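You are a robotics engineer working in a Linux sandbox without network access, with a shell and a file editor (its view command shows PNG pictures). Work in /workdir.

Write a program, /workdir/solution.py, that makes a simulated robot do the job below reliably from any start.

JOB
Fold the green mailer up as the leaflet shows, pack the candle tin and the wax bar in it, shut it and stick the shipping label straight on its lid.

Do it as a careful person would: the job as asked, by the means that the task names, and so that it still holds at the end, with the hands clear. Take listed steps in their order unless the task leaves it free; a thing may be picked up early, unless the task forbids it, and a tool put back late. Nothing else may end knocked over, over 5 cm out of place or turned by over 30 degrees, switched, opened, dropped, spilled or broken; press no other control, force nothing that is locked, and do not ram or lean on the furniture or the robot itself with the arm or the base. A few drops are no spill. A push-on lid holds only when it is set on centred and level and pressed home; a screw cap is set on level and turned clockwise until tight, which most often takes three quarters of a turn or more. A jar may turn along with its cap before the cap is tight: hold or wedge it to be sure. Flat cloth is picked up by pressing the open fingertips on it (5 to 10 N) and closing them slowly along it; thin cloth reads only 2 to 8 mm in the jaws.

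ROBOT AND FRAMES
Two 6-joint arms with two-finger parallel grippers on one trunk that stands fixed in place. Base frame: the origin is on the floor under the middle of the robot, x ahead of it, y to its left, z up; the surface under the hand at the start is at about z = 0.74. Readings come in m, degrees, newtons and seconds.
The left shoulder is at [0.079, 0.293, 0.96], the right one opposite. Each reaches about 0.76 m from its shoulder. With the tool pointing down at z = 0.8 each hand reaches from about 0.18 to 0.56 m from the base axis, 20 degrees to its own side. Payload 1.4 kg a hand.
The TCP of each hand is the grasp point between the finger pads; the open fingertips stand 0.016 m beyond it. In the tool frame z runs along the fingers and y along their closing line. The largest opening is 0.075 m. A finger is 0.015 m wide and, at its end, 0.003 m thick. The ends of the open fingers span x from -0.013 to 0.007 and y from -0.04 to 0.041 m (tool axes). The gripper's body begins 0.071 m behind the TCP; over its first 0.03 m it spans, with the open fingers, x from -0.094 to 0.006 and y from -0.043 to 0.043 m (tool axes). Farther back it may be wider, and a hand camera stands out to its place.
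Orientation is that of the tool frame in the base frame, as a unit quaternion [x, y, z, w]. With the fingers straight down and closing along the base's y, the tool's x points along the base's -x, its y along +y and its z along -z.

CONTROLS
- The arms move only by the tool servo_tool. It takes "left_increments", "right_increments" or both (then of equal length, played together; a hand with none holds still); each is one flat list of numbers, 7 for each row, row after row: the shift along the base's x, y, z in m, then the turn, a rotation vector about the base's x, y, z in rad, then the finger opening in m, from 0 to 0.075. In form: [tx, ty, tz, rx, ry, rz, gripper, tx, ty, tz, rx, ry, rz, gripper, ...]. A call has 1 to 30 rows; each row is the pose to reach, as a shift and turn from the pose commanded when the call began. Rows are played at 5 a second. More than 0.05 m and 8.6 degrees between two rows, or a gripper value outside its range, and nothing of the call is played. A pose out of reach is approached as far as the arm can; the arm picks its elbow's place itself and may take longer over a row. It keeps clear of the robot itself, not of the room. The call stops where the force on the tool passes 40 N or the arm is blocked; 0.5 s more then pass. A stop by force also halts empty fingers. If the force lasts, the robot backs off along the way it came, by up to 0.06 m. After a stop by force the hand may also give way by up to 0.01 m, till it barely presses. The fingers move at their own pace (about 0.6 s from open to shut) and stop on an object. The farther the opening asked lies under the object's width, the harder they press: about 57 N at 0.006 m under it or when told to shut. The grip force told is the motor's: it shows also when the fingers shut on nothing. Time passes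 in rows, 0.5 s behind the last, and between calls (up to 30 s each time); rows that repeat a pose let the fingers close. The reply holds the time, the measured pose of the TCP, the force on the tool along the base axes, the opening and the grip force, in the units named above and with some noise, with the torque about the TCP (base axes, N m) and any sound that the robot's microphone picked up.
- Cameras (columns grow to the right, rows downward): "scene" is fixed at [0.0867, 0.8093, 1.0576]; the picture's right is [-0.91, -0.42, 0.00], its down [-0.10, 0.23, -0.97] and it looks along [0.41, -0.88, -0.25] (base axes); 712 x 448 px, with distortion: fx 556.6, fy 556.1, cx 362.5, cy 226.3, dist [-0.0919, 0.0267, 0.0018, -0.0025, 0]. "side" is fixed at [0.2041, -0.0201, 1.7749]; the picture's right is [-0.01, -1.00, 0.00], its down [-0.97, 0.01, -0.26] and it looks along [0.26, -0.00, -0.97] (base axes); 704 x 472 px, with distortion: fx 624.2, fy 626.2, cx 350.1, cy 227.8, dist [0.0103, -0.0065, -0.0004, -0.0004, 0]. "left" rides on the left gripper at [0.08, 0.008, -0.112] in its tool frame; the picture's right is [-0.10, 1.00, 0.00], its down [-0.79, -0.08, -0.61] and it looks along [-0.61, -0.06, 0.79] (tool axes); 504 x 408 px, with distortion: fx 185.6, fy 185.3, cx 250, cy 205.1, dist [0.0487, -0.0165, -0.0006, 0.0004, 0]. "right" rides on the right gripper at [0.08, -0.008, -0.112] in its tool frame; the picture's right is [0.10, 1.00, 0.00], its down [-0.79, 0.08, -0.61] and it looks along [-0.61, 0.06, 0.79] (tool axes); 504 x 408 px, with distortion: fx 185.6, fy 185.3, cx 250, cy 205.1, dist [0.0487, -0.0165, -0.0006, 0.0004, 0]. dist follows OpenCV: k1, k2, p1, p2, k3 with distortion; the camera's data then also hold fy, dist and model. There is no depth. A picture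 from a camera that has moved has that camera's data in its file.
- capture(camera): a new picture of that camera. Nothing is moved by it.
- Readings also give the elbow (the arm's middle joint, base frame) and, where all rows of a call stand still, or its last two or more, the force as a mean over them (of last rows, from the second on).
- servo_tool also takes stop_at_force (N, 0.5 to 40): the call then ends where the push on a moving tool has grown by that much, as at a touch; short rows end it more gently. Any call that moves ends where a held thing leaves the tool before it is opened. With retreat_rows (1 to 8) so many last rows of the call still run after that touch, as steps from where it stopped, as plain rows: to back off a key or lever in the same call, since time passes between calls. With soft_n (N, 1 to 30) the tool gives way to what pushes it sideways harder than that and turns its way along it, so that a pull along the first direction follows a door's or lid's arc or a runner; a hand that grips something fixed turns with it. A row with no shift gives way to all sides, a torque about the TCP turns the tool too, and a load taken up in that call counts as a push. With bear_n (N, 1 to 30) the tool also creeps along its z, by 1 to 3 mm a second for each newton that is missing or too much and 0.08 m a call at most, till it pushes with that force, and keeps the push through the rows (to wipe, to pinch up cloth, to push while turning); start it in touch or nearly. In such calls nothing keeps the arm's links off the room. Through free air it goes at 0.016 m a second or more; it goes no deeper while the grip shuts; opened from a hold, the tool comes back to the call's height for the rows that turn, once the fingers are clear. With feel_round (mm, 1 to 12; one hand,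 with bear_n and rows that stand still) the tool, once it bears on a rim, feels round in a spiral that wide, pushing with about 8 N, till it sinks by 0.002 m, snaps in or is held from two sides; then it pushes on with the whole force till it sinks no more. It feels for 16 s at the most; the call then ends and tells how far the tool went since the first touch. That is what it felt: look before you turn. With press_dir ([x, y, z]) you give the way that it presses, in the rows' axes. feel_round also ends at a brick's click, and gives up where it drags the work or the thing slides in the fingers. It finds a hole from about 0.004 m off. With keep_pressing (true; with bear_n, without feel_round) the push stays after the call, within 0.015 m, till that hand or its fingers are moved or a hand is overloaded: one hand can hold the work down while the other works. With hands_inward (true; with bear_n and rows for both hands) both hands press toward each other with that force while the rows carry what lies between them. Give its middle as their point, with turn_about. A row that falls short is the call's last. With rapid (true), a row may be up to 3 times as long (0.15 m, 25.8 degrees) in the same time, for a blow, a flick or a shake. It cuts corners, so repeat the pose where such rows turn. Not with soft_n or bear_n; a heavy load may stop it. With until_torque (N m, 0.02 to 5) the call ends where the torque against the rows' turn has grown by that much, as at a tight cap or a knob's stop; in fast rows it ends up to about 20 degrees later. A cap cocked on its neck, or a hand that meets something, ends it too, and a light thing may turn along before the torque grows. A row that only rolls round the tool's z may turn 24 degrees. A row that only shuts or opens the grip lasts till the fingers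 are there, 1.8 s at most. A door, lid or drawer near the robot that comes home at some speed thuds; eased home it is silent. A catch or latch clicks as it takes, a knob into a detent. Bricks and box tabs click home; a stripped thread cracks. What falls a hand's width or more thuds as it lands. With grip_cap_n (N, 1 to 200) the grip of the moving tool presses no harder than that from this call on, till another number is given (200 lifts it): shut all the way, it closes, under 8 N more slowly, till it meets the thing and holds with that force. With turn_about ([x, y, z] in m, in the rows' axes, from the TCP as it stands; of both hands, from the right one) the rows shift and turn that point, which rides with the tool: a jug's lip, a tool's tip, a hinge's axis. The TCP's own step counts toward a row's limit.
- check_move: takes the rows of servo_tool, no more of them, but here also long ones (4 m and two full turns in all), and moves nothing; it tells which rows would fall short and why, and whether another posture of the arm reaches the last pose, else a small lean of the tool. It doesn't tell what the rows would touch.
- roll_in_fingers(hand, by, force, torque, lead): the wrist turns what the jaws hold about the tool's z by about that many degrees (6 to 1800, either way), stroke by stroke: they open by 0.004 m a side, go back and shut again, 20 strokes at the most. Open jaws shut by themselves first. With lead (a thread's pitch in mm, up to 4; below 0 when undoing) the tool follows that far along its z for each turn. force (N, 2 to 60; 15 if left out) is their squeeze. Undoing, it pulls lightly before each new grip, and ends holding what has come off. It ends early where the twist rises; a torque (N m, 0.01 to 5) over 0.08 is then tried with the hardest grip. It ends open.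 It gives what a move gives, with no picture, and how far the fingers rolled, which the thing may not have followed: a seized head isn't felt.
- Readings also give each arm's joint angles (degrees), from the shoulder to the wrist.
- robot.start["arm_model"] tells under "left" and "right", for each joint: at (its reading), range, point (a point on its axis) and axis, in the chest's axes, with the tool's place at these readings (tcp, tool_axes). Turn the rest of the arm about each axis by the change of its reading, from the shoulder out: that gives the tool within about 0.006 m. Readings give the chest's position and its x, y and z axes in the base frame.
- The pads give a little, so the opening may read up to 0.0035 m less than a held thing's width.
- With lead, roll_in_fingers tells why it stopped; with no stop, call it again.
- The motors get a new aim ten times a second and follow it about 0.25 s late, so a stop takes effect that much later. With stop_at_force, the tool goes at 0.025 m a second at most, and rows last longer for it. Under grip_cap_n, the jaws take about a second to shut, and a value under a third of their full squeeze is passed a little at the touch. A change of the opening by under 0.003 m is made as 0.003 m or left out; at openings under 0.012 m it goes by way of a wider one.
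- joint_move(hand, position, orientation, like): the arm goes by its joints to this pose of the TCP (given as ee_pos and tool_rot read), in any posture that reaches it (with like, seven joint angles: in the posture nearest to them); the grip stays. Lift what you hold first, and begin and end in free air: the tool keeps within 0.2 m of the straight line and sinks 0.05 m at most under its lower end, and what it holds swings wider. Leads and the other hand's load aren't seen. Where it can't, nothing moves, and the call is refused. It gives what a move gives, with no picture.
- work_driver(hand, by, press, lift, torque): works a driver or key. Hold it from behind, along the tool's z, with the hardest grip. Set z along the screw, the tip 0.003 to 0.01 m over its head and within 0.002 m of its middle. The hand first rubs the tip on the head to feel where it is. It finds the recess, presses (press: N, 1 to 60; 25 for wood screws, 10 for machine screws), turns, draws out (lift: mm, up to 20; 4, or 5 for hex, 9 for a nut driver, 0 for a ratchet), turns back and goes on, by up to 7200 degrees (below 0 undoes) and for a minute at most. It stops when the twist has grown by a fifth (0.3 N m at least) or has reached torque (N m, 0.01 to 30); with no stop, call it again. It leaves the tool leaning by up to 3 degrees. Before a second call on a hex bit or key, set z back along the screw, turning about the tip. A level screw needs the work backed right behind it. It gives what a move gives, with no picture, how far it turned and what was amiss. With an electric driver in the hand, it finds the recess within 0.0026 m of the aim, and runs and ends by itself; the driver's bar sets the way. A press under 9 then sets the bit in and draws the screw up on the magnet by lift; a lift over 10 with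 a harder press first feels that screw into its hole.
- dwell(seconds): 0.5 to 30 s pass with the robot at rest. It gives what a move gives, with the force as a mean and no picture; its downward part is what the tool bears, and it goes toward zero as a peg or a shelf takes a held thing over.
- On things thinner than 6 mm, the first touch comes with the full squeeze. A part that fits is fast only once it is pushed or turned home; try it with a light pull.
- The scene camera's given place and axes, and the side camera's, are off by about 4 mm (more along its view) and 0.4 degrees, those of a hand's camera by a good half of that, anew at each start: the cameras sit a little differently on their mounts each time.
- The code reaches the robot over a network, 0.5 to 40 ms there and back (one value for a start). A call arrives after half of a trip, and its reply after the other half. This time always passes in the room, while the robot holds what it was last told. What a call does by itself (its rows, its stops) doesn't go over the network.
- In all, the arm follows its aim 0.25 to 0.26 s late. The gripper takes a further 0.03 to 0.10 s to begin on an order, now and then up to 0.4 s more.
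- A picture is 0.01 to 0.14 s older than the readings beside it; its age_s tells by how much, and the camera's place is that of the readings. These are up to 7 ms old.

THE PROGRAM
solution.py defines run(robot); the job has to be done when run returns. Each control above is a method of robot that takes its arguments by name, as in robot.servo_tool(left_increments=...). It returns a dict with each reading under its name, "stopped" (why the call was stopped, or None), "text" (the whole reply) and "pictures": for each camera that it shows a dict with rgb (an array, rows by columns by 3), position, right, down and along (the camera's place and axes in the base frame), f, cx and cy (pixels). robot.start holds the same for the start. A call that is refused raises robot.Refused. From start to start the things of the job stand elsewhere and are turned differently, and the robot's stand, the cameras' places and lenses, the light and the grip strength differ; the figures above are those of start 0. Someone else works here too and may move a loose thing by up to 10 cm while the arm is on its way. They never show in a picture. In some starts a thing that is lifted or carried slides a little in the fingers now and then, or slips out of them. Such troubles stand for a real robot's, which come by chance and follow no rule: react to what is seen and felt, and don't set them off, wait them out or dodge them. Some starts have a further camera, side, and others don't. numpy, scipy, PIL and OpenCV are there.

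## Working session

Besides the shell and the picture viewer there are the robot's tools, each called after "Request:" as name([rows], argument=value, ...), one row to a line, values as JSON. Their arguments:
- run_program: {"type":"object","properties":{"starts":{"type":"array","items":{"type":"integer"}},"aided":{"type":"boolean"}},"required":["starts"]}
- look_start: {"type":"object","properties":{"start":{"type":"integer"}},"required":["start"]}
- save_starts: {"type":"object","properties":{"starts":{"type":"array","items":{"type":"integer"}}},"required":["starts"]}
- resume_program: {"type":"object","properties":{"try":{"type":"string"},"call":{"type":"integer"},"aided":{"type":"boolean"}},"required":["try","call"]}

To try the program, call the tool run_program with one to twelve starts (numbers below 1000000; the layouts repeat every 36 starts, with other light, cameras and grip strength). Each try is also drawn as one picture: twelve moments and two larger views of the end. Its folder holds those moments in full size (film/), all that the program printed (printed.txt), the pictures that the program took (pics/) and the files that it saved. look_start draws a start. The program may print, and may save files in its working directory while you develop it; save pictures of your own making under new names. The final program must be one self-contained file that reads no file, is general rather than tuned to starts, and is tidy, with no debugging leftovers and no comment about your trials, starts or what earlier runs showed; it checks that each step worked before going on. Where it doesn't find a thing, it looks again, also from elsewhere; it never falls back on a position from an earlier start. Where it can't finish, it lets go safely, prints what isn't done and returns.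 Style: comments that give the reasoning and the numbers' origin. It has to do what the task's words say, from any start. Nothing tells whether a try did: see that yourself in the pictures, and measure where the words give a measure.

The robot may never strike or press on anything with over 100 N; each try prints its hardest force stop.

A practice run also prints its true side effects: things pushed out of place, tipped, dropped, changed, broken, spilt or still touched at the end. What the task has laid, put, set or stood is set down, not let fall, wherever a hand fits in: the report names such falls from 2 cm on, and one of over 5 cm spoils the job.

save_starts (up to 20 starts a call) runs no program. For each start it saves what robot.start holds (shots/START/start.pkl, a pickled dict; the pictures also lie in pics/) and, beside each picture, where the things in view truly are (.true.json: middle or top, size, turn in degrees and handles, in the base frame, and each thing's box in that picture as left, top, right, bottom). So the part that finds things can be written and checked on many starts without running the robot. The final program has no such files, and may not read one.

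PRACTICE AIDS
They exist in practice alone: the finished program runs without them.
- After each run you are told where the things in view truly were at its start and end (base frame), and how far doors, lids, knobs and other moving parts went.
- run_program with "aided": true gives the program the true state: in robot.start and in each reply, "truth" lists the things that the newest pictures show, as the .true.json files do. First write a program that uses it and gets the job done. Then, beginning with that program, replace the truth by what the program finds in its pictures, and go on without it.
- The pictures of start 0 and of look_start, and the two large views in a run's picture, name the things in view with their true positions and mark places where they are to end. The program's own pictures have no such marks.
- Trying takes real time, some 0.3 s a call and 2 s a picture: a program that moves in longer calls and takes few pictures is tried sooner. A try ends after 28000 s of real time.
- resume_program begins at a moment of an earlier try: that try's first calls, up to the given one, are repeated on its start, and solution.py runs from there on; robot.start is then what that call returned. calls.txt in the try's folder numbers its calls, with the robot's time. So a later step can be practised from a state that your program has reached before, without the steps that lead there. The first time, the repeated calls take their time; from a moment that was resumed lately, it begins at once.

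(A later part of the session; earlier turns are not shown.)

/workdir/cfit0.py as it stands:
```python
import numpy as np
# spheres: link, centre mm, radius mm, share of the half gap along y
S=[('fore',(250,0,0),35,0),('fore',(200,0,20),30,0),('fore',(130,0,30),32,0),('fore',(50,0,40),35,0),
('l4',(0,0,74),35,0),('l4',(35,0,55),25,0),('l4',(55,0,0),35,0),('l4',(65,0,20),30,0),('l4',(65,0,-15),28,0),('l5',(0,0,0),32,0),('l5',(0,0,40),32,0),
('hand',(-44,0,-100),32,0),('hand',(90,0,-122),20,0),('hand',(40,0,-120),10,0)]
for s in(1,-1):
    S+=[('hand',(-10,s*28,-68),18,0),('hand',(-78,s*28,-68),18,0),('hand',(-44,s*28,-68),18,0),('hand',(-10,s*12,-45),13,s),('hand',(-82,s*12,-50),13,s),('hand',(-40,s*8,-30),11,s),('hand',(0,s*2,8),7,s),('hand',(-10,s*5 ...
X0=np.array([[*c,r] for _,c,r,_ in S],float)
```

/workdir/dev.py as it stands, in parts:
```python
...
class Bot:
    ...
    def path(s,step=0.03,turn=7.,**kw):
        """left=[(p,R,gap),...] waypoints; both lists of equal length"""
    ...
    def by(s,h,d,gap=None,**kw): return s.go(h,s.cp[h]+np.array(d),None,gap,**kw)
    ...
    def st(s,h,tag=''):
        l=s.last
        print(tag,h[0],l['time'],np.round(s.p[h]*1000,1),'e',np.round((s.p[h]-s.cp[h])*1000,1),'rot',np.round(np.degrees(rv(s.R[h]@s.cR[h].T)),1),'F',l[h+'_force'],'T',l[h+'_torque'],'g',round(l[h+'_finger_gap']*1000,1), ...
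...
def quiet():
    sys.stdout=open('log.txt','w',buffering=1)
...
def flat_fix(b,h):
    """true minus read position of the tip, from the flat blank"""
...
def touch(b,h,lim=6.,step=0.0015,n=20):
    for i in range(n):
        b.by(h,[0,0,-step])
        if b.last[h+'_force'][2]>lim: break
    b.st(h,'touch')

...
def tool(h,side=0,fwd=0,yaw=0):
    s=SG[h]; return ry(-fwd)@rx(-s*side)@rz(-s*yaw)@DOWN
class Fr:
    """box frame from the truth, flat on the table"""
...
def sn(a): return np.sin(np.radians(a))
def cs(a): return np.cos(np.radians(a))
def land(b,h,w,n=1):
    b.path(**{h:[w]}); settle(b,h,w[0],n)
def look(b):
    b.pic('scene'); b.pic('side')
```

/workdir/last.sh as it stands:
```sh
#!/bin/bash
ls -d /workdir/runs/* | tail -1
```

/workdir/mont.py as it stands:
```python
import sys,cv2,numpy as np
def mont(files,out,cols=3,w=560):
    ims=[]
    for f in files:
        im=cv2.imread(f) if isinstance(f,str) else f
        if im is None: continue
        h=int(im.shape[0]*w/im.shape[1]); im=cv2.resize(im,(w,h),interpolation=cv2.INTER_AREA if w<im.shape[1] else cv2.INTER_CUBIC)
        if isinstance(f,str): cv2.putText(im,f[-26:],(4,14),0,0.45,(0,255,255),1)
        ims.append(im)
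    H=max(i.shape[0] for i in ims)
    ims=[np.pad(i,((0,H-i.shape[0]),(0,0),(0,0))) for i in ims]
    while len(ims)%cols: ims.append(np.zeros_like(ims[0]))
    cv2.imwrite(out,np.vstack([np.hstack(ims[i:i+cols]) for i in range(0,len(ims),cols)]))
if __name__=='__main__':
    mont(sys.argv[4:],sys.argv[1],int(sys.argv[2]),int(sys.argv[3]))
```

```bash
cd /workdir; ls; cat solution.py; cat dev.py
```

```text
__pycache__
cfit.py
cfit0.py
dev.py
dry.py
geo.py
ident.py
kin.py
kin0.py
last.sh
lay.py
mont.py
pics
pnp0.py
runs
shots
show.sh
solution.py
spheres.pkl
start0
summ.py
v
import sys; sys.path.insert(0,'/workdir')
from dev import *
def run(robot):
    quiet()
    b=Bot(robot); R,L='right','left'; d={R:np.zeros(3),L:np.zeros(3)}; f=Fr(b,d)
    TL=tool(L,25,0,30); TR=tool(R,20,15,90); G=40; V=-40
    b.path(left=[f(L,(36,10,50),TL,3)],right=[f(R,(-122,V,20),TR,G,(6,G/2,16))])
    d[L]=flat_fix(b,L); d[R]=flat_fix(b,R)
    land(b,L,f(L,(36,10,8),TL,3)); touch(b,L,14); f=Fr(b,d)
    loc=(6,-G/2*np.sign(TR[0,1]),16)
    land(b,R,f(R,(-114,V,5),TR,G,loc)); touch(b,R,5.5,0.001)
    b.by(R,[0.002,0,0.0015])
    for i in range(8):
        b.by(R,[0.002,0,0])
        if (b.p[R]-b.cp[R])[0]<-0.008 and i>1: break
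    b.st(R,'pre')
    c=b.cp[R].copy()
    def arc(t,r=63.5): return (c+np.array([63.5-r*cs(t),0,r*sn(t)])/1000,)
    for ts in ((2,4,6,8,11,14),(18,22,26,30),(35,40,45)):
        b.path(right=[arc(t) for t in ts]); b.st(R,'lift%d'%ts[-1])
    b.path(right=[arc(50,58),arc(54,52),arc(58,46),arc(62,42)]); b.st(R,'slide')
    look(b)
    f=Fr(b,d)
    def wall(t,g=0,r=38,up=0): return f(R,(-46-r*cs(t),V,1.5+r*sn(t)+up),tool(R,20,90-t,90),g,(6,0,16))
    b.path(right=[wall(75,12),wall(75,0)]); b.st(R,'grip')
    b.by(L,[0,0.03,0.08]); b.st(R,'alone')
    b.path(right=[wall(t) for t in (85,95,105,115)]); b.st(R,'over')
    b.path(right=[wall(t) for t in (100,85,68)]); b.st(R,'back')
    b.path(right=[wall(68,up=38)]); look(b); b.st(R,'up')
    print({short(k):t['centre'] for k,t in b.truth.items()}); print(d)
"""development helpers"""
import numpy as np, cv2, json, pickle
from scipy.spatial.transform import Rotation as Rot
np.set_printoptions(precision=4,suppress=True,linewidth=160)
DOWN=np.diag([-1.,1.,-1.])
def rz(a): return Rot.from_euler('z',a,degrees=True).as_matrix()
def ry(a): return Rot.from_euler('y',a,degrees=True).as_matrix()
def rx(a): return Rot.from_euler('x',a,degrees=True).as_matrix()
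def rv(R): return Rot.from_matrix(R).as_rotvec()
def mat(v): return Rot.from_rotvec(v).as_matrix()
SH={'green mailer ':'','left':'L','right':'R',' front ear':'fe',' back ear':'be',' inner wall':'in',' outer wall':'out',' wall top':'top',' lid wing':'wing','front wall':'F','back wall':'B','tuck flap':'tuck'}
def short(n):
    for k,v in SH.items(): n=n.replace(k,v)
    return n
class Bot:
    def __init__(s,robot):
        s.r=robot; s.last=robot.start; s.p={};s.R={};s.cp={};s.cR={};s.gap={};s.truth={}
        if 'left_ee_pos' not in s.last: s.last=robot.dwell(seconds=0.5)
        s.read(s.last)
        for h in ('left','right'):
            s.cp[h]=s.p[h].copy(); s.cR[h]=s.R[h].copy(); s.gap[h]=min(0.075,max(0,s.last[h+'_finger_gap']))
    def read(s,r):
        if 'left_ee_pos' in r:
            s.last=r
            for h in ('left','right'):
                s.p[h]=np.array(r[h+'_ee_pos']); s.R[h]=Rot.from_quat(r[h+'_tool_rot']).as_matrix()
        s.now={}
        for t in r.get('truth',[]) or []: s.truth[t['name']]=t; s.now[t['name']]=t
        return r
    def angles(s):
        o=' '.join('%s=%.1f'%(short(n),t['now']) for n,t in sorted(s.now.items()) if 'now' in t)
        m=s.now.get('green mailer')
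        return o+(' |%.0f %.0f %.0f y%.0f t%.0f'%(*np.array(m['centre'])*1000,m['yaw'],m['tilt']) if m else '')
    def path(s,step=0.03,turn=7.,**kw):
        """left=[(p,R,gap),...] waypoints; both lists of equal length"""
        way={h:kw.pop(h) for h in ('left','right') if h in kw}
        n=len(next(iter(way.values())))
        seq={h:[] for h in way}; cur={h:(s.cp[h],s.cR[h],s.gap[h]) for h in way}
        for i in range(n):
            tg={}
            k=1
            for h in way:
                w=list(way[h][i])+[None]*3
                tg[h]=tuple(c if x is None else (np.array(x,float) if j<2 else x) for j,(x,c) in enumerate(zip(w[:3],cur[h])))
                k=max(k,int(np.ceil(np.linalg.norm(tg[h][0]-cur[h][0])/step-1e-6)),int(np.ceil(np.degrees(np.linalg.norm(rv(tg[h][1]@cur[h][1].T)))/turn-1e-6)))
            for h in way:
                d=rv(tg[h][1]@cur[h][1].T)
                for j in range(1,k+1):
                    f=j/k; seq[h].append((cur[h][0]+f*(tg[h][0]-cur[h][0]),mat(f*d)@cur[h][1],cur[h][2]+f*(tg[h][2]-cur[h][2])))
            cur=tg
        N=len(next(iter(seq.values())))
        for a in range(0,N,30):
            args={}
            for h in way:
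                rows=[]
                for p,R,g in seq[h][a:a+30]:
                    rows+=[float(x) for x in (*(p-s.cp[h]),*rv(R@s.cR[h].T),min(0.075,max(0,g)))]
                args[h+'_increments']=rows
            r=s.read(s.r.servo_tool(**args,**kw))
            for h in way: s.cp[h],s.cR[h],s.gap[h]=seq[h][a:a+30][-1]
            if not r['stopped'] and not kw.get('bear_n'):
                pickle.dump(({h:(s.cp[h].copy(),s.cR[h].copy()) for h in way},{k:v for k,v in r.items() if k not in('truth','text')}),open('moves.pkl','ab'))
            ex={k:v for k,v in r.items() if not k.startswith(('chest','truth','pictures','text','time','stopped','stops so')) and not k.endswith(('_ee_pos','_tool_rot','force','_torque','_gap','angles','_elbow','z of'))}
            if ex: print('EXTRA',str(list(ex.values()))[:110])
            if kw.get('bear_n'):
                for h in way: s.cp[h]=s.p[h].copy()
            if r['stopped']:
                print('STOP',r['stopped'][:70])
                for h in way: s.cp[h]=s.p[h].copy(); s.cR[h]=s.R[h].copy()
                break
        return r
    def go(s,h,p=None,R=None,gap=None,**kw): return s.path(**{h:[(p,R,gap)]},**kw)
    def by(s,h,d,gap=None,**kw): return s.go(h,s.cp[h]+np.array(d),None,gap,**kw)
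    def pic(s,cam):
        r=s.read(s.r.capture(camera=cam)); return r['pictures'][cam]
    def st(s,h,tag=''):
        l=s.last
        print(tag,h[0],l['time'],np.round(s.p[h]*1000,1),'e',np.round((s.p[h]-s.cp[h])*1000,1),'rot',np.round(np.degrees(rv(s.R[h]@s.cR[h].T)),1),'F',l[h+'_force'],'T',l[h+'_torque'],'g',round(l[h+'_finger_gap']*1000,1),l[h+'_grip_force'],l.get('sound',''),ang(s))
import sys
def quiet():
    sys.stdout=open('log.txt','w',buffering=1)
TIP=np.array([0,0,0.016])
def tcp(tip,R,loc=TIP): return np.array(tip)-R@loc
def flat_fix(b,h):
    """true minus read position of the tip, from the flat blank"""
    import pnp0
    from geo import camR
    b.read(b.r.dwell(seconds=0.5)); c=b.pic(h); m=b.truth['green mailer']
    R,t,n,e,C,_=pnp0.fit(c,np.array([*m['centre'][:2],m['yaw']+90]))
    dR=R@camR(c).T; p=b.p[h]+b.R[h]@TIP
    d=t+dR@(p-c['position'])-p
    print('fix',h,n,round(e,2),d*1000,np.degrees(rv(dR)))
    return d
def ang(b):
    import re
    return re.sub(r'\w+=-?0\.[01] ','',b.angles())
def settle(b,h,p,n=2):
    for i in range(n):
        b.by(h,(p-b.p[h])*0.8)
def touch(b,h,lim=6.,step=0.0015,n=20):
    for i in range(n):
        b.by(h,[0,0,-step])
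        if b.last[h+'_force'][2]>lim: break
    b.st(h,'touch')

def A(b,n): 
    for k,t in b.truth.items():
        if short(k)==n: return t['now']
def boxp(b,u,v,z=0.):
    m=b.truth['green mailer']; return np.r_[m['centre'][:2],0.74]+rz(m['yaw']+90)@np.array([u,v,z])

SG={'left':1,'right':-1}
def tool(h,side=0,fwd=0,yaw=0):
    s=SG[h]; return ry(-fwd)@rx(-s*side)@rz(-s*yaw)@DOWN
class Fr:
    """box frame from the truth, flat on the table"""
    def __init__(s,b,d):
        m=b.truth['green mailer']; s.o=np.r_[m['centre'][:2],0.74]; s.Y=rz(m['yaw']+90); s.d=d
    def __call__(s,h,uvz,R,gap,loc=(0,0,16)):
        R=s.Y@R; loc=np.array(loc,float)/1000
        return (s.o+s.Y@np.array(uvz,float)/1000-R@loc-s.d[h],R,gap/1000)
def sn(a): return np.sin(np.radians(a))
def cs(a): return np.cos(np.radians(a))
def land(b,h,w,n=1):
    b.path(**{h:[w]}); settle(b,h,w[0],n)
def look(b):
    b.pic('scene'); b.pic('side')
```

```bash
cd /workdir; cat kin.py; cat dry.py; cat show.sh; cat pnp0.py; cat geo.py
```

```text
"""closed-form IK of the arms and link frames"""
import numpy as np
SH={'left':np.array([0.06,0.3,0.96]),'right':np.array([0.06,-0.3,0.96])}
L1,L2,L4,LW,OFF=0.264,0.2522,0.074,0.1666,0.0440
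def ik(h,p,R):
    """returns q (deg: az,j2,j3,j4,j5,j6), frames dict, margin (deg to nearest limit; <0 out)"""
    W=p+R@np.array([-OFF,0,-LW]); t=R[:,2]
    d=W-SH[h]; az=np.arctan2(d[1],d[0]); r=np.array([np.cos(az),np.sin(az),0]); n=np.array([-r[1],r[0],0]); z=np.array([0,0,1.])
    j5=np.arcsin(np.clip(t@n,-1,1)); a=t-(t@n)*n; a/=np.linalg.norm(a)
    P4=W-L4*a; P2=SH[h]+0.02*r; e=P4-P2; D=np.linalg.norm(e)
    c=(L1*L1+D*D-L2*L2)/(2*L1*D)
    reach=(L1+L2-D)
    el=np.arctan2(e[2],e@r)+np.arccos(np.clip(c,-1,1))
    u=np.cos(el)*r+np.sin(el)*z; P3=P2+L1*u; f=(P4-P3)/np.linalg.norm(P4-P3)
    ef=np.arctan2(f[2],f@r); ea=np.arctan2(a[2],a@r)
    q2=90-np.degrees(el); q3=np.degrees(el-ef)+13.8; q4=np.degrees(ef-ea)-13.8
    ax5=np.cross(a,n)            # radially out when the tool points down
    x0=-ax5; y0=np.cross(t,x0)
    j6=np.degrees(np.arctan2(R[:,0]@y0,R[:,0]@x0))
    q=np.array([np.degrees(az),q2,q3,q4,np.degrees(j5),j6])
    m=min(q2+88,118-q2,q3-2,175-q3,88-abs(q4),88-abs(q[4]),118-abs(j6),reach*1000)
    F={'upper':(P2,np.c_[u,n,np.cross(u,n)]),'fore':(P3,np.c_[f,n,np.cross(f,n)]),'l4':(W,np.c_[ax5,n,-a]),'l5':(W,np.c_[x0,y0,t]),'hand':(p,R)}
    return q,F,m
if __name__=='__main__':
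    import pickle
    from scipy.spatial.transform import Rotation as Rot
    f=open('runs/021_start20/moves.pkl','rb')
    for i in range(12):
        _,l=pickle.load(f)
        for h in('left','right'):
            if i%4==0: print(h,ik(h,np.array(l[h+'_ee_pos']),Rot.from_quat(l[h+'_tool_rot']).as_matrix())[0].round(1),l[h+'_joint angles'])
"""dry run: follows the commands exactly and reports reach and collision margins"""
import sys,pickle,numpy as np,kin,summ,dev
from scipy.spatial.transform import Rotation as Rot
S,X=pickle.load(open('/workdir/spheres.pkl','rb'))
X=X.copy(); X[:,3]=np.maximum(X[:,3],[12 if s[0]=='hand' and abs(s[1][2])>40 else 0 for s in S])
def spheres(h,p,R,g):
    q,F,m=kin.ik(h,p,R)
    return np.array([F[l][0]+F[l][1]@(c[:3]/1000+[0,sh*g/2,0]) for (l,_,_,sh),c in zip(S,X)]),q,m
RAD=X[:,3]/1000
from cfit0 import X0
def margins(st):
    a,qa,ma=spheres('left',*st['left']); b,qb,mb=spheres('right',*st['right'])
    arm=(np.linalg.norm(a[:,None]-b,axis=-1)-RAD[:,None]-RAD).min()*1000
    r0=X0[:,3]/1000
    body=[(np.maximum(c[:,0]-r0-0.152,c[:,2]-r0-0.9)).min()*1000 for c in(a,b)]
    return dict(jl=ma,jr=mb,arm=arm,bl=body[0],br=body[1]),qa,qb
class Fake:
    class Refused(Exception): pass
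    def __init__(s,n):
        s.start=pickle.load(open(f'/workdir/shots/{n}/start.pkl','rb')); s.start['truth']=list(summ.truth(n).values()); s.n=0
        s.st={h:(np.array(s.start[h+'_ee_pos']),Rot.from_quat(s.start[h+'_tool_rot']).as_matrix(),0.075) for h in('left','right')}
    def rep(s):
        r=dict(s.start); r['stopped']=None
        for h,(p,R,g) in s.st.items():
            r[h+'_ee_pos']=list(p); r[h+'_tool_rot']=Rot.from_matrix(R).as_quat(); r[h+'_finger_gap']=g; r[h+'_force']=[0,0,30 if (p+R[:,2]*0.016)[2]<0.744 else 0]
        r.pop('arm_model'); return r
    def servo_tool(s,**kw):
        s.n+=1; st0=dict(s.st); worst={}
        rows={h:np.reshape(kw[h+'_increments'],(-1,7)) for h in s.st if h+'_increments' in kw}
        for i in range(len(next(iter(rows.values())))):
            for h,r in rows.items(): s.st[h]=(st0[h][0]+r[i,:3],Rot.from_rotvec(r[i,3:6]).as_matrix()@st0[h][1],r[i,6])
            m,qa,qb=margins(s.st)
            for k,v in m.items():
                if v<4 and v<worst.get(k,(9,))[0]: worst[k]=(round(v),i,(qa if k=='jl' else qb).round().tolist() if k[0]=='j' else '')
        if worst: print('DRY call',s.n,'line',[f.f_lineno for f in frames() if f.f_code.co_filename.endswith('solution.py')],worst,file=sys.stderr)
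        return s.rep()
    def dwell(s,**kw): return s.rep()
    def capture(s,camera): return s.rep()
def frames():
    f=sys._getframe()
    while f: yield f; f=f.f_back
if __name__=='__main__':
    import os; os.chdir('/workdir'); dev.flat_fix=lambda b,h:np.zeros(3); dev.A=lambda b,n:0.
    f=Fake(int(sys.argv[1])); import solution; os.chdir('/tmp'); solution.run(f); print('calls',f.n,file=sys.stderr)
#!/bin/bash
# show.sh ncols npics : log and montage of the newest run
cd /workdir; R=${3:-$(./last.sh)}; echo $R; cat $R/log.txt | tail -${TAIL:-200}; tail -5 $R/printed.txt; python3 mont.py v/a.png $1 $((1500/$1)) $(ls $R/pics/*.png | tail -$2)
import numpy as np, cv2, pickle, sys
from geo import *
from scipy.optimize import least_squares
from scipy.ndimage import map_coordinates

HALF=np.array([(255,0),(255,57),(253.5,64.7),(249,71),(242.7,75.5),(235,77),(199,77),(199,82.5),(191,82.5),(173,136),(148,136),(136,127),(125,115),(116,100),(111,85),(109,83),(109,90),(106,93),(106,108),(91,132),(52,132),(50,128),(50,93),(48,93),(48,156.5),(44,156.5),(41.5,224),(-41.5,224),(-44,156.5),(-48,156.5),(-48,93),(-50,93),(-50,128),(-52,132),(-91,132),(-106,108),(-106,93),(-109.5,90),(-109.5,11),(-101,7),(-98.5,0)])/1000
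OUT=np.vstack([HALF,HALF[::-1][1:-1]*[1,-1]])
def samples(step=0.004):
    P=[];N=[]
    for a,b in zip(OUT,np.roll(OUT,-1,0)):
        L=np.linalg.norm(b-a)
        if L<0.007: continue
        if abs(abs(a[0])-0.049)<0.0015 and abs(abs(b[0])-0.049)<0.0015:
            if abs(a[0])>0.049: continue
            lo=0.137 if max(abs(a[1]),abs(b[1]))>0.15 else 0
            a=np.array([a[0],np.sign(a[1])*max(abs(a[1]),lo)]); b=np.array([b[0],np.sign(b[1])*max(abs(b[1]),lo)]); L=np.linalg.norm(b-a)
        t=(b-a)/L; n=np.array([t[1],-t[0]])
        k=max(1,int((L-0.003)/step))
        for s in (np.arange(k)+0.5)/k:
            P.append(a+t*(0.0015+s*(L-0.003))); N.append(n)
    return np.array(P),np.array(N)
SP,SN=samples()
def feat(rgb):
    f=cv2.GaussianBlur(rgb.astype(np.float32),(0,0),0.6)
    return (f[...,1]-f[...,0])/(f.sum(-1)+30)*3
def fit(c,box,show=None):
    F=feat(c['rgb']); V=c['rgb'].astype(float).mean(-1)
    a=np.radians(box[2]); Rb=np.array([[np.cos(a),-np.sin(a)],[np.sin(a),np.cos(a)]])
    P=np.c_[SP@Rb.T+box[:2],np.full(len(SP),0.7425)]; N=np.c_[SN@Rb.T,np.zeros(len(SP))]
    R0=camR(c); t0=np.array(c['position'])
    # side faces that are seen end at the table
    facing=((t0-P)*N).sum(1)>0
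    P[facing,2]=0.7408
    x=np.zeros(6)
    def pose(x): return Rot.from_rotvec(x[3:]).as_matrix()@R0,t0+x[:3]
    for rng in (22,16,10,6,3,2,2):
        R,t=pose(x); q=proj(c,P,R,t); n=proj(c,P+N*0.001,R,t)-q
        T=np.cross([0,0,1],N); tg=proj(c,P+T*0.001,R,t)-q; tg/=np.linalg.norm(tg,axis=1)[:,None]
        nn=np.c_[tg[:,1],-tg[:,0]]; nn*=np.sign((nn*n).sum(1))[:,None]
        s=np.arange(-rng-3,rng+3.01,0.5)
        xy=q[:,None]+s[None,:,None]*nn[:,None]
        pr=map_coordinates(F,[xy[...,1],xy[...,0]],order=1,cval=np.nan)
        g=pr[:,:-6]-pr[:,6:]; sc=s[3:-3]
        g=np.where((pr[:,:-6]>0.15)&(pr[:,6:]<-0.08),g,0); g=np.nan_to_num(g)
        i=g.argmax(1); ok=(g.max(1)>0.3)&(((P-t)@R)[:,2]>0.03)&(np.hypot(*((P-t)@R)[:,:2].T)/((P-t)@R)[:,2]<1.7)
        off=np.zeros(len(P))
        for k in np.where(ok)[0]:
            w=pr[k,i[k]:i[k]+7]; hi,lo=w[0],w[-1]
            off[k]=sc[i[k]]-1.5+0.5*(np.clip((w-lo)/(hi-lo),0,1).sum()-0.5)
        m=q+off[:,None]*nn
        def res(x):
            R,t=pose(x); return np.r_[((proj(c,P[ok],R,t)-m[ok])*nn[ok]).sum(1),x[:3]/0.01,x[3:]/0.1]
        r=least_squares(res,x,loss='cauchy',f_scale=max(0.5,rng/4),x_scale=0.01); x=r.x
    e=res(x)[:-6]
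    R,t=pose(x)
    if show is not None:
        im=cv2.resize(c['rgb'][:,:,::-1],None,fx=2,fy=2,interpolation=cv2.INTER_CUBIC)
        for p,o in zip(proj(c,P,R,t),ok):
            if np.abs(p).max()<2000: cv2.circle(im,(int(p[0]*2+1),int(p[1]*2+1)),1,(0,0,255) if o else (255,0,0),-1)
        show.append(im)
    J=r.jac; C=np.linalg.inv(J.T@J)*0.25
    return R,t,ok.sum(),np.median(np.abs(e))*1.48,C,(np.where(ok)[0],e)
if __name__=='__main__':
    from mont import mont
    for run in sys.argv[1:]:
        am,tr,log=pickle.load(open(f'runs/{run}/log.pkl','rb'))
        m=tr['green mailer']; box=np.array([*m['centre'][:2],m['yaw']+90])
        L,Rr=np.array(tr['green mailer left inner wall']['handles'][0]),np.array(tr['green mailer right inner wall']['handles'][0])
        box[2]=np.degrees(np.arctan2(*(L-Rr)[[1,0]]))-90
        show=[];out=[]
        for h,c,l in log:
            R,t,n,e,C,_=fit(c,box,show)
            dR=R@camR(c).T
            if h in('left','right'):
                p=np.array(l[h+'_ee_pos']); pt=t+dR@(p-c['position'])
                print(h[0],n,'%.2f'%e,'tcp',(pt-p)*1000,'rot',np.degrees(Rot.from_matrix(dR).as_rotvec()),'sd',np.sqrt(np.diag(C))[:3]*1000,np.array(l[h+'_joint angles'])[[0,1,3,4,5,6]].round())
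                out.append((h,c,l,R,t,C,n,e))
            else: print(h,n,e,(t-c['position'])*1000,np.degrees(Rot.from_matrix(dR).as_rotvec()))
        pickle.dump((am,out),open(f'runs/{run}/fit.pkl','wb'))
        mont(show[2:8],'v/a.png',3,600)
import json,cv2,numpy as np
from scipy.spatial.transform import Rotation as Rot
def load(p):
    c=json.load(open(p+'.json')); c['rgb']=cv2.imread(p+'.png')[:,:,::-1].copy(); return c
def camR(c):
    R=np.array([c['right'],c['down'],c['along']],float).T
    U,_,V=np.linalg.svd(R); return U@V
def proj(c,P,R=None,t=None):
    R=camR(c) if R is None else R; t=np.array(c['position']) if t is None else t
    X=(np.asarray(P,float)-t)@R
    x=X[...,0]/X[...,2]; y=X[...,1]/X[...,2]
    k1,k2,p1,p2,k3=c['dist']; r2=x*x+y*y; k=1+r2*(k1+r2*(k2+r2*k3))
    return np.stack([c['f']*(x*k+2*p1*x*y+p2*(r2+2*x*x))+c['cx'], c['fy']*(y*k+p1*(r2+2*y*y)+2*p2*x*y)+c['cy']],-1)
def rect(c,cx,cy,yaw,z=0.743,u=(-0.13,0.28),v=(-0.26,0.26),res=0.0004):
    U,V=np.meshgrid(np.arange(u[1],u[0],-res),np.arange(v[1],v[0],-res),indexing='ij')
    a=np.radians(yaw)
    P=np.stack([cx+U*np.cos(a)-V*np.sin(a),cy+U*np.sin(a)+V*np.cos(a),np.full_like(U,z)],-1)
    q=proj(c,P).astype(np.float32)
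    return cv2.remap(c['rgb'],q[...,0],q[...,1],cv2.INTER_CUBIC)
```

View /workdir/start0/pics/000_side.png

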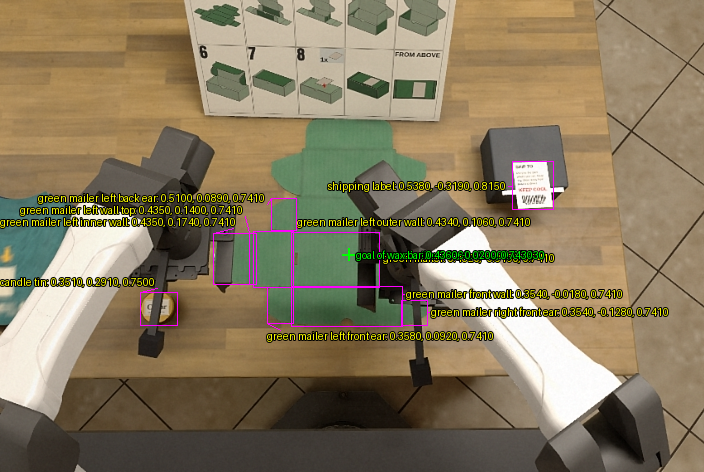

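View /workdir/start0/pics/000_scene.png

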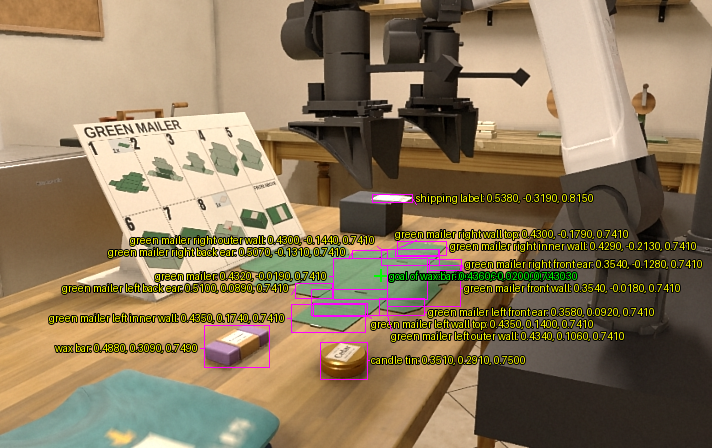

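```bash
cd /workdir; cat > solution.py <<'EOF'
import sys; sys.path.insert(0,'/workdir')
from dev import *
def run(robot):
    quiet()
    b=Bot(robot); R,L='right','left'; d={R:np.zeros(3),L:np.zeros(3)}; f=Fr(b,d)
    TL=tool(L,32,0,30); TR=tool(R,22,15,90); G=40; V=-45
    b.path(left=[f(L,(15,15,50),TL,3)],right=[f(R,(-122,V,20),TR,G,(6,G/2,16))])
    d[L]=flat_fix(b,L); d[R]=flat_fix(b,R)
    land(b,L,f(L,(15,15,8),TL,3)); touch(b,L,16); f=Fr(b,d)
    loc=(6,-G/2*np.sign(TR[0,1]),16)
    land(b,R,f(R,(-114,V,5),TR,G,loc)); touch(b,R,5.5,0.001)
    b.by(R,[0.002,0,0.0015])
    for i in range(8):
        b.by(R,[0.002,0,0])
        if (b.p[R]-b.cp[R])[0]<-0.008 and i>1: break
    b.st(R,'pre')
    c=b.cp[R].copy()
    def arc(t,r=63.5): return (c+np.array([63.5-r*cs(t),0,r*sn(t)])/1000,)
    for ts in ((2,4,6,8,11,14),(18,22,26,30),(35,40,45)):
        b.path(right=[arc(t) for t in ts]); b.st(R,'lift%d'%ts[-1])
    b.path(right=[arc(50,58),arc(54,52),arc(58,46),arc(62,42)]); b.st(R,'slide')
    look(b)
    f=Fr(b,d)
    def wall(t,g=0,r=38,up=0): return f(R,(-46-r*cs(t),V,1.5+r*sn(t)+up),tool(R,22,90-t,90),g,(6,0,16))
    b.path(right=[wall(70,12)]); b.path(right=[wall(70,0)]); b.st(R,'grip')
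    b.by(L,[0,0.01,0.03]); b.by(L,[0,0.08,0.05]); b.st(R,'alone')
    b.path(right=[wall(t) for t in (85,95,105,115)]); b.st(R,'over')
    b.path(right=[wall(t) for t in (100,85,68)]); b.st(R,'back')
    T=tool(L,55,0,0)
    b.path(right=[wall(66,up=50)],left=[f(L,(92,160,70),T,3)]); look(b); b.st(R,'up')
    b.path(left=[f(L,(92,155,22),T,3),f(L,(92,100,22),T,3)]); b.st(L,'under'); look(b)
    def back(t,v,side,r=46): return f(L,(46+r*cs(t)+6*sn(t),v,r*sn(t)),tool(L,side,0,0),3)
    b.path(right=[wall(85,up=20),wall(103),wall(103),wall(100)],left=[back(28,95,55),back(32,85,55),back(45,75,55),back(60,65,50)]); b.st(L,'b60'); look(b)
    b.path(right=[wall(90),wall(78),wall(68),wall(62)],left=[back(75,60,45),back(90,60,45),back(105,60,45),back(122,60,45)]); b.st(L,'b115'); look(b)
    b.path(left=[back(90,60,45),back(50,70,45)]); b.st(L,'rest'); look(b)
    print(d)
EOF
python3 dry.py 0
```

```text
calls 41
```

Request:
run_program(starts=[0], aided=true)

```text
start 0: the program ran to its end; ended at 46 s after 54 calls; force stops 0; side effects: none; picture: runs/025_start0/film.png
truly, at the start (base frame, m): green mailer middle [0.432, -0.019, 0.741], turned -91.0 degrees; candle tin middle [0.351, 0.291, 0.75], turned -88.0 degrees; green mailer inside top [0.436, -0.02, 0.743], turned -91.0 degrees; wax bar middle [0.488, 0.309, 0.749], turned -94.0 degrees; shipping label middle [0.538, -0.319, 0.815], turned -87.0 degrees; green mailer right front ear middle [0.354, -0.128, 0.741], turned to -0.0 degrees (shut 90.0, open 0.0); green mailer front wall middle [0.354, -0.018, 0.741], turned to 0.0 degrees (shut 90.0, open 0.0); green mailer left inner wall middle [0.435, 0.174, 0.741], turned to -0.0 degrees (shut 90.0, open 0.0); green mailer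 left front ear middle [0.358, 0.092, 0.741], turned to -0.0 degrees (shut 90.0, open 0.0); green mailer left wall top middle [0.435, 0.14, 0.741], turned to -0.0 degrees (shut 90.0, open 0.0); green mailer left outer wall middle [0.434, 0.106, 0.741], turned to -0.0 degrees (shut 90.0, open 0.0); green mailer right outer wall middle [0.43, -0.144, 0.741], turned to -0.0 degrees (shut 90.0, open 0.0); green mailer right wall top middle [0.43, -0.179, 0.741], turned to -0.0 degrees (shut 90.0, open 0.0); green mailer right inner wall middle [0.429, -0.213, 0.741], turned to -0.0 degrees (shut 90.0, open 0.0); green mailer left back ear middle [0.51, 0.089, 0.741], turned to 0.0 degrees (shut 90.0, open 0.0); green mailer right back ear middle [0.507, -0.131, 0.741], turned to 0.0 degrees (shut 90.0, open 0.0)
truly, at the end (base frame, m): green mailer middle [0.434, -0.023, 0.741], turned -91.0 degrees; candle tin middle [0.351, 0.291, 0.75], turned -88.0 degrees; green mailer inside top [0.438, -0.023, 0.743], turned -91.0 degrees; wax bar middle [0.488, 0.309, 0.749], turned -94.0 degrees; shipping label middle [0.538, -0.319, 0.815], turned -87.0 degrees; green mailer front wall middle [0.356, -0.022, 0.742], turned to 0.9 degrees (shut 90.0, open 0.0); green mailer left back ear middle [0.511, 0.086, 0.742], turned to 0.0 degrees (shut 90.0, open 0.0); green mailer right front ear middle [0.356, -0.132, 0.742], turned to 0.0 degrees (shut 90.0, open 0.0); green mailer back wall middle [0.512, -0.024, 0.742], turned to 0.0 degrees (shut 90.0, open 0.0); green mailer left lid wing middle [0.589, 0.08, 0.742], turned to 0.0 degrees (shut 90.0, open 0.0); green mailer left outer wall middle [0.435, 0.102, 0.742], turned to 0.0 degrees (shut 90.0, open 0.0); green mailer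 lid middle [0.588, -0.025, 0.742], turned to -0.0 degrees (shut 90.0, open 0.0); green mailer right outer wall middle [0.432, -0.148, 0.742], turned to 0.0 degrees (shut 90.0, open 0.0); green mailer left wall top middle [0.436, 0.137, 0.742], turned to -0.0 degrees (shut 90.0, open 0.0); green mailer right wall top middle [0.431, -0.183, 0.742], turned to 0.0 degrees (shut 90.0, open 0.0); green mailer left inner wall middle [0.436, 0.171, 0.742], turned to -0.0 degrees (shut 90.0, open 0.0)
truly, parts that move: green mailer right front ear turns from 90 (shut) to 0 (open) degrees: -0 at the start, -0 to -0 on the way, 0 at the end; green mailer front wall turns from 90 (shut) to 0 (open) degrees: 0 at the start, 0 to 0.9 on the way, 0.9 at the end; green mailer left inner wall turns from 90 (shut) to 0 (open) degrees: -0 at the start, -0 to -0 on the way, -0 at the end; green mailer left front ear turns from 90 (shut) to 0 (open) degrees: -0 at the start, -0 to -0 on the way, 0 at the end; green mailer left wall top turns from 90 (shut) to 0 (open) degrees: -0 at the start, -0 to -0 on the way, -0 at the end; green mailer left outer wall turns from 90 (shut) to 0 (open) degrees: -0 at the start, -0 to -0 on the way, 0 at the end; green mailer right outer wall turns from 90 (shut) to 0 (open) degrees: -0 at the start, -0 to -0 on the way, 0 at the end; green mailer right wall top turns from 90 (shut) to 0 (open) degrees: -0 at the start, -0 to -0 on the way, 0 at the end
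```

```bash
cd /workdir; ./show.sh 4 8
```

```text
/workdir/runs/025_start0
fix left 136 0.14 [-0.8092  9.663   0.6411] [ 0.3374  1.306  -0.258 ]
fix right 124 0.07 [ -2.5957 -10.8139   0.6426] [-0.2924  0.5936 -2.3236]
touch l 14.3 [448.6  -6.9 758.5] e [-1.9  1.  12. ] rot [-0.5  1.   0.1] F [-1.2, 7.4, 16.7] T [0.18, 0.11, -0.05] g 3.6 0.0  |434 -22 741 y-91 t0
touch r 18.6 [338.1 -54.6 764.1] e [-0.6 -2.5  1.6] rot [-0.5 -0.  -0.5] F [-2.6, -2.3, 8.6] T [-0.12, 0.17, 0.02] g 40.0 0.1  |434 -23 741 y-91 t0
pre r 22.3 [340.1 -55.8 763.3] e [-8.6 -3.7 -0.7] rot [-0.3  1.9 -0.8] F [-6.1, -3.0, 8.3] T [-0.03, 0.15, -0.03] g 40.3 0.9  |434 -23 741 y-91 t0
lift14 r 24.0 [349.7 -51.2 777.5] e [-0.9  0.9 -1.9] rot [ 0.6  0.3 -0.2] F [0.2, 0.7, -3.1] T [0.07, 0.05, 0.02] g 40.0 0.0  F=0.9 |434 -23 741 y-91 t0
lift30 r 25.3 [356.4 -50.3 793.7] e [-0.8  1.8 -2.1] rot [ 0.5  0.2 -0.3] F [-1.3, 0.3, -3.4] T [0.1, -0.02, 0.0] g 40.0 0.0  F=0.9 |434 -23 741 y-91 t0
lift45 r 26.4 [366.6 -51.3 807.2] e [-0.7  0.8 -1.7] rot [ 0.4 -0.1 -0.5] F [-0.1, 0.1, -2.4] T [0.02, -0.02, -0.02] g 40.0 0.0  F=0.9 |434 -23 741 y-91 t0
slide r 27.8 [393.8 -51.8 803.3] e [1.3 0.3 2.2] rot [ 0.2 -0.6 -0.8] F [-3.6, -1.8, 1.0] T [0.01, -0.05, -0.07] g 40.0 0.1  F=0.9 |434 -23 741 y-91 t0
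grip r 30.0 [370.2 -57.2 791.8] e [-0.8 -0.7 -0.8] rot [-0.2  0.5  0.4] F [0.4, 0.8, -1.4] T [0.03, 0.04, 0.03] g 0.0 43.7  F=0.9 |434 -23 741 y-91 t0
alone r 32.2 [370.2 -57.2 791.9] e [-0.8 -0.7 -0.7] rot [-0.2  0.5  0.4] F [1.4, 1.0, -2.1] T [0.01, 0.02, 0.02] g 0.0 43.2  F=0.9 |434 -23 741 y-91 t0
over r 34.6 [418.6 -57.4 790.7] e [ 5.5 -0.2 -0.1] rot [-0.2 -1.6 -0.3] F [-7.3, -2.7, 0.3] T [-0.06, -0.08, -0.03] g 0.0 43.5  F=0.9 |434 -23 741 y-91 t0
back r 37.1 [365.4 -57.9 789.4] e [-3.8 -1.5 -2.5] rot [-0.3  1.2  0.6] F [3.7, 3.1, -2.0] T [-0.03, 0.11, 0.05] g 0.0 43.5  F=0.9 |434 -23 741 y-91 t0
up r 38.9 [367.8 -54.8 841. ] e [ 0.4  1.6 -0.2] rot [ 0.8 -0.   0.6] F [-0.1, 0.0, -2.5] T [0.06, 0.01, 0.05] g 0.0 43.8  F=0.9 |434 -23 741 y-91 t0
under l 40.2 [524.2  80.2 768.3] e [-4.6  1.4 -2.2] rot [-0.1  0.4 -0.8] F [9.0, -0.1, -3.6] T [0.01, 0.03, -0.04] g 3.9 0.0  F=0.9 |434 -23 741 y-91 t0
b60 l 42.4 [509.4  41.6 789.8] e [-0.9 -1.7  0.3] rot [-1.3 -0.1 -1. ] F [6.2, -1.7, -2.6] T [-0.07, -0.02, -0.07] g 3.9 0.0  F=0.9 |434 -23 741 y-91 t0
b115 l 44.4 [459.3  40.1 787.5] e [-3.5  1.9 -2.2] rot [-0.4  0.9 -0.7] F [5.6, -1.1, -3.1] T [-0.03, 0.02, -0.04] g 3.9 0.1  F=0.9 |434 -23 741 y-91 t0
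rest l 45.6 [518.4  46.3 788.5] e [ 2.  -0.9  2.6] rot [-0.3 -0.7  0.3] F [-7.2, 0.8, 1.4] T [0.0, -0.04, 0.03] g 3.9 0.0  F=0.9 |434 -23 741 y-91 t0
{'right': array([-0.0026, -0.0108,  0.0006]), 'left': array([-0.0008,  0.0097,  0.0006])}
```

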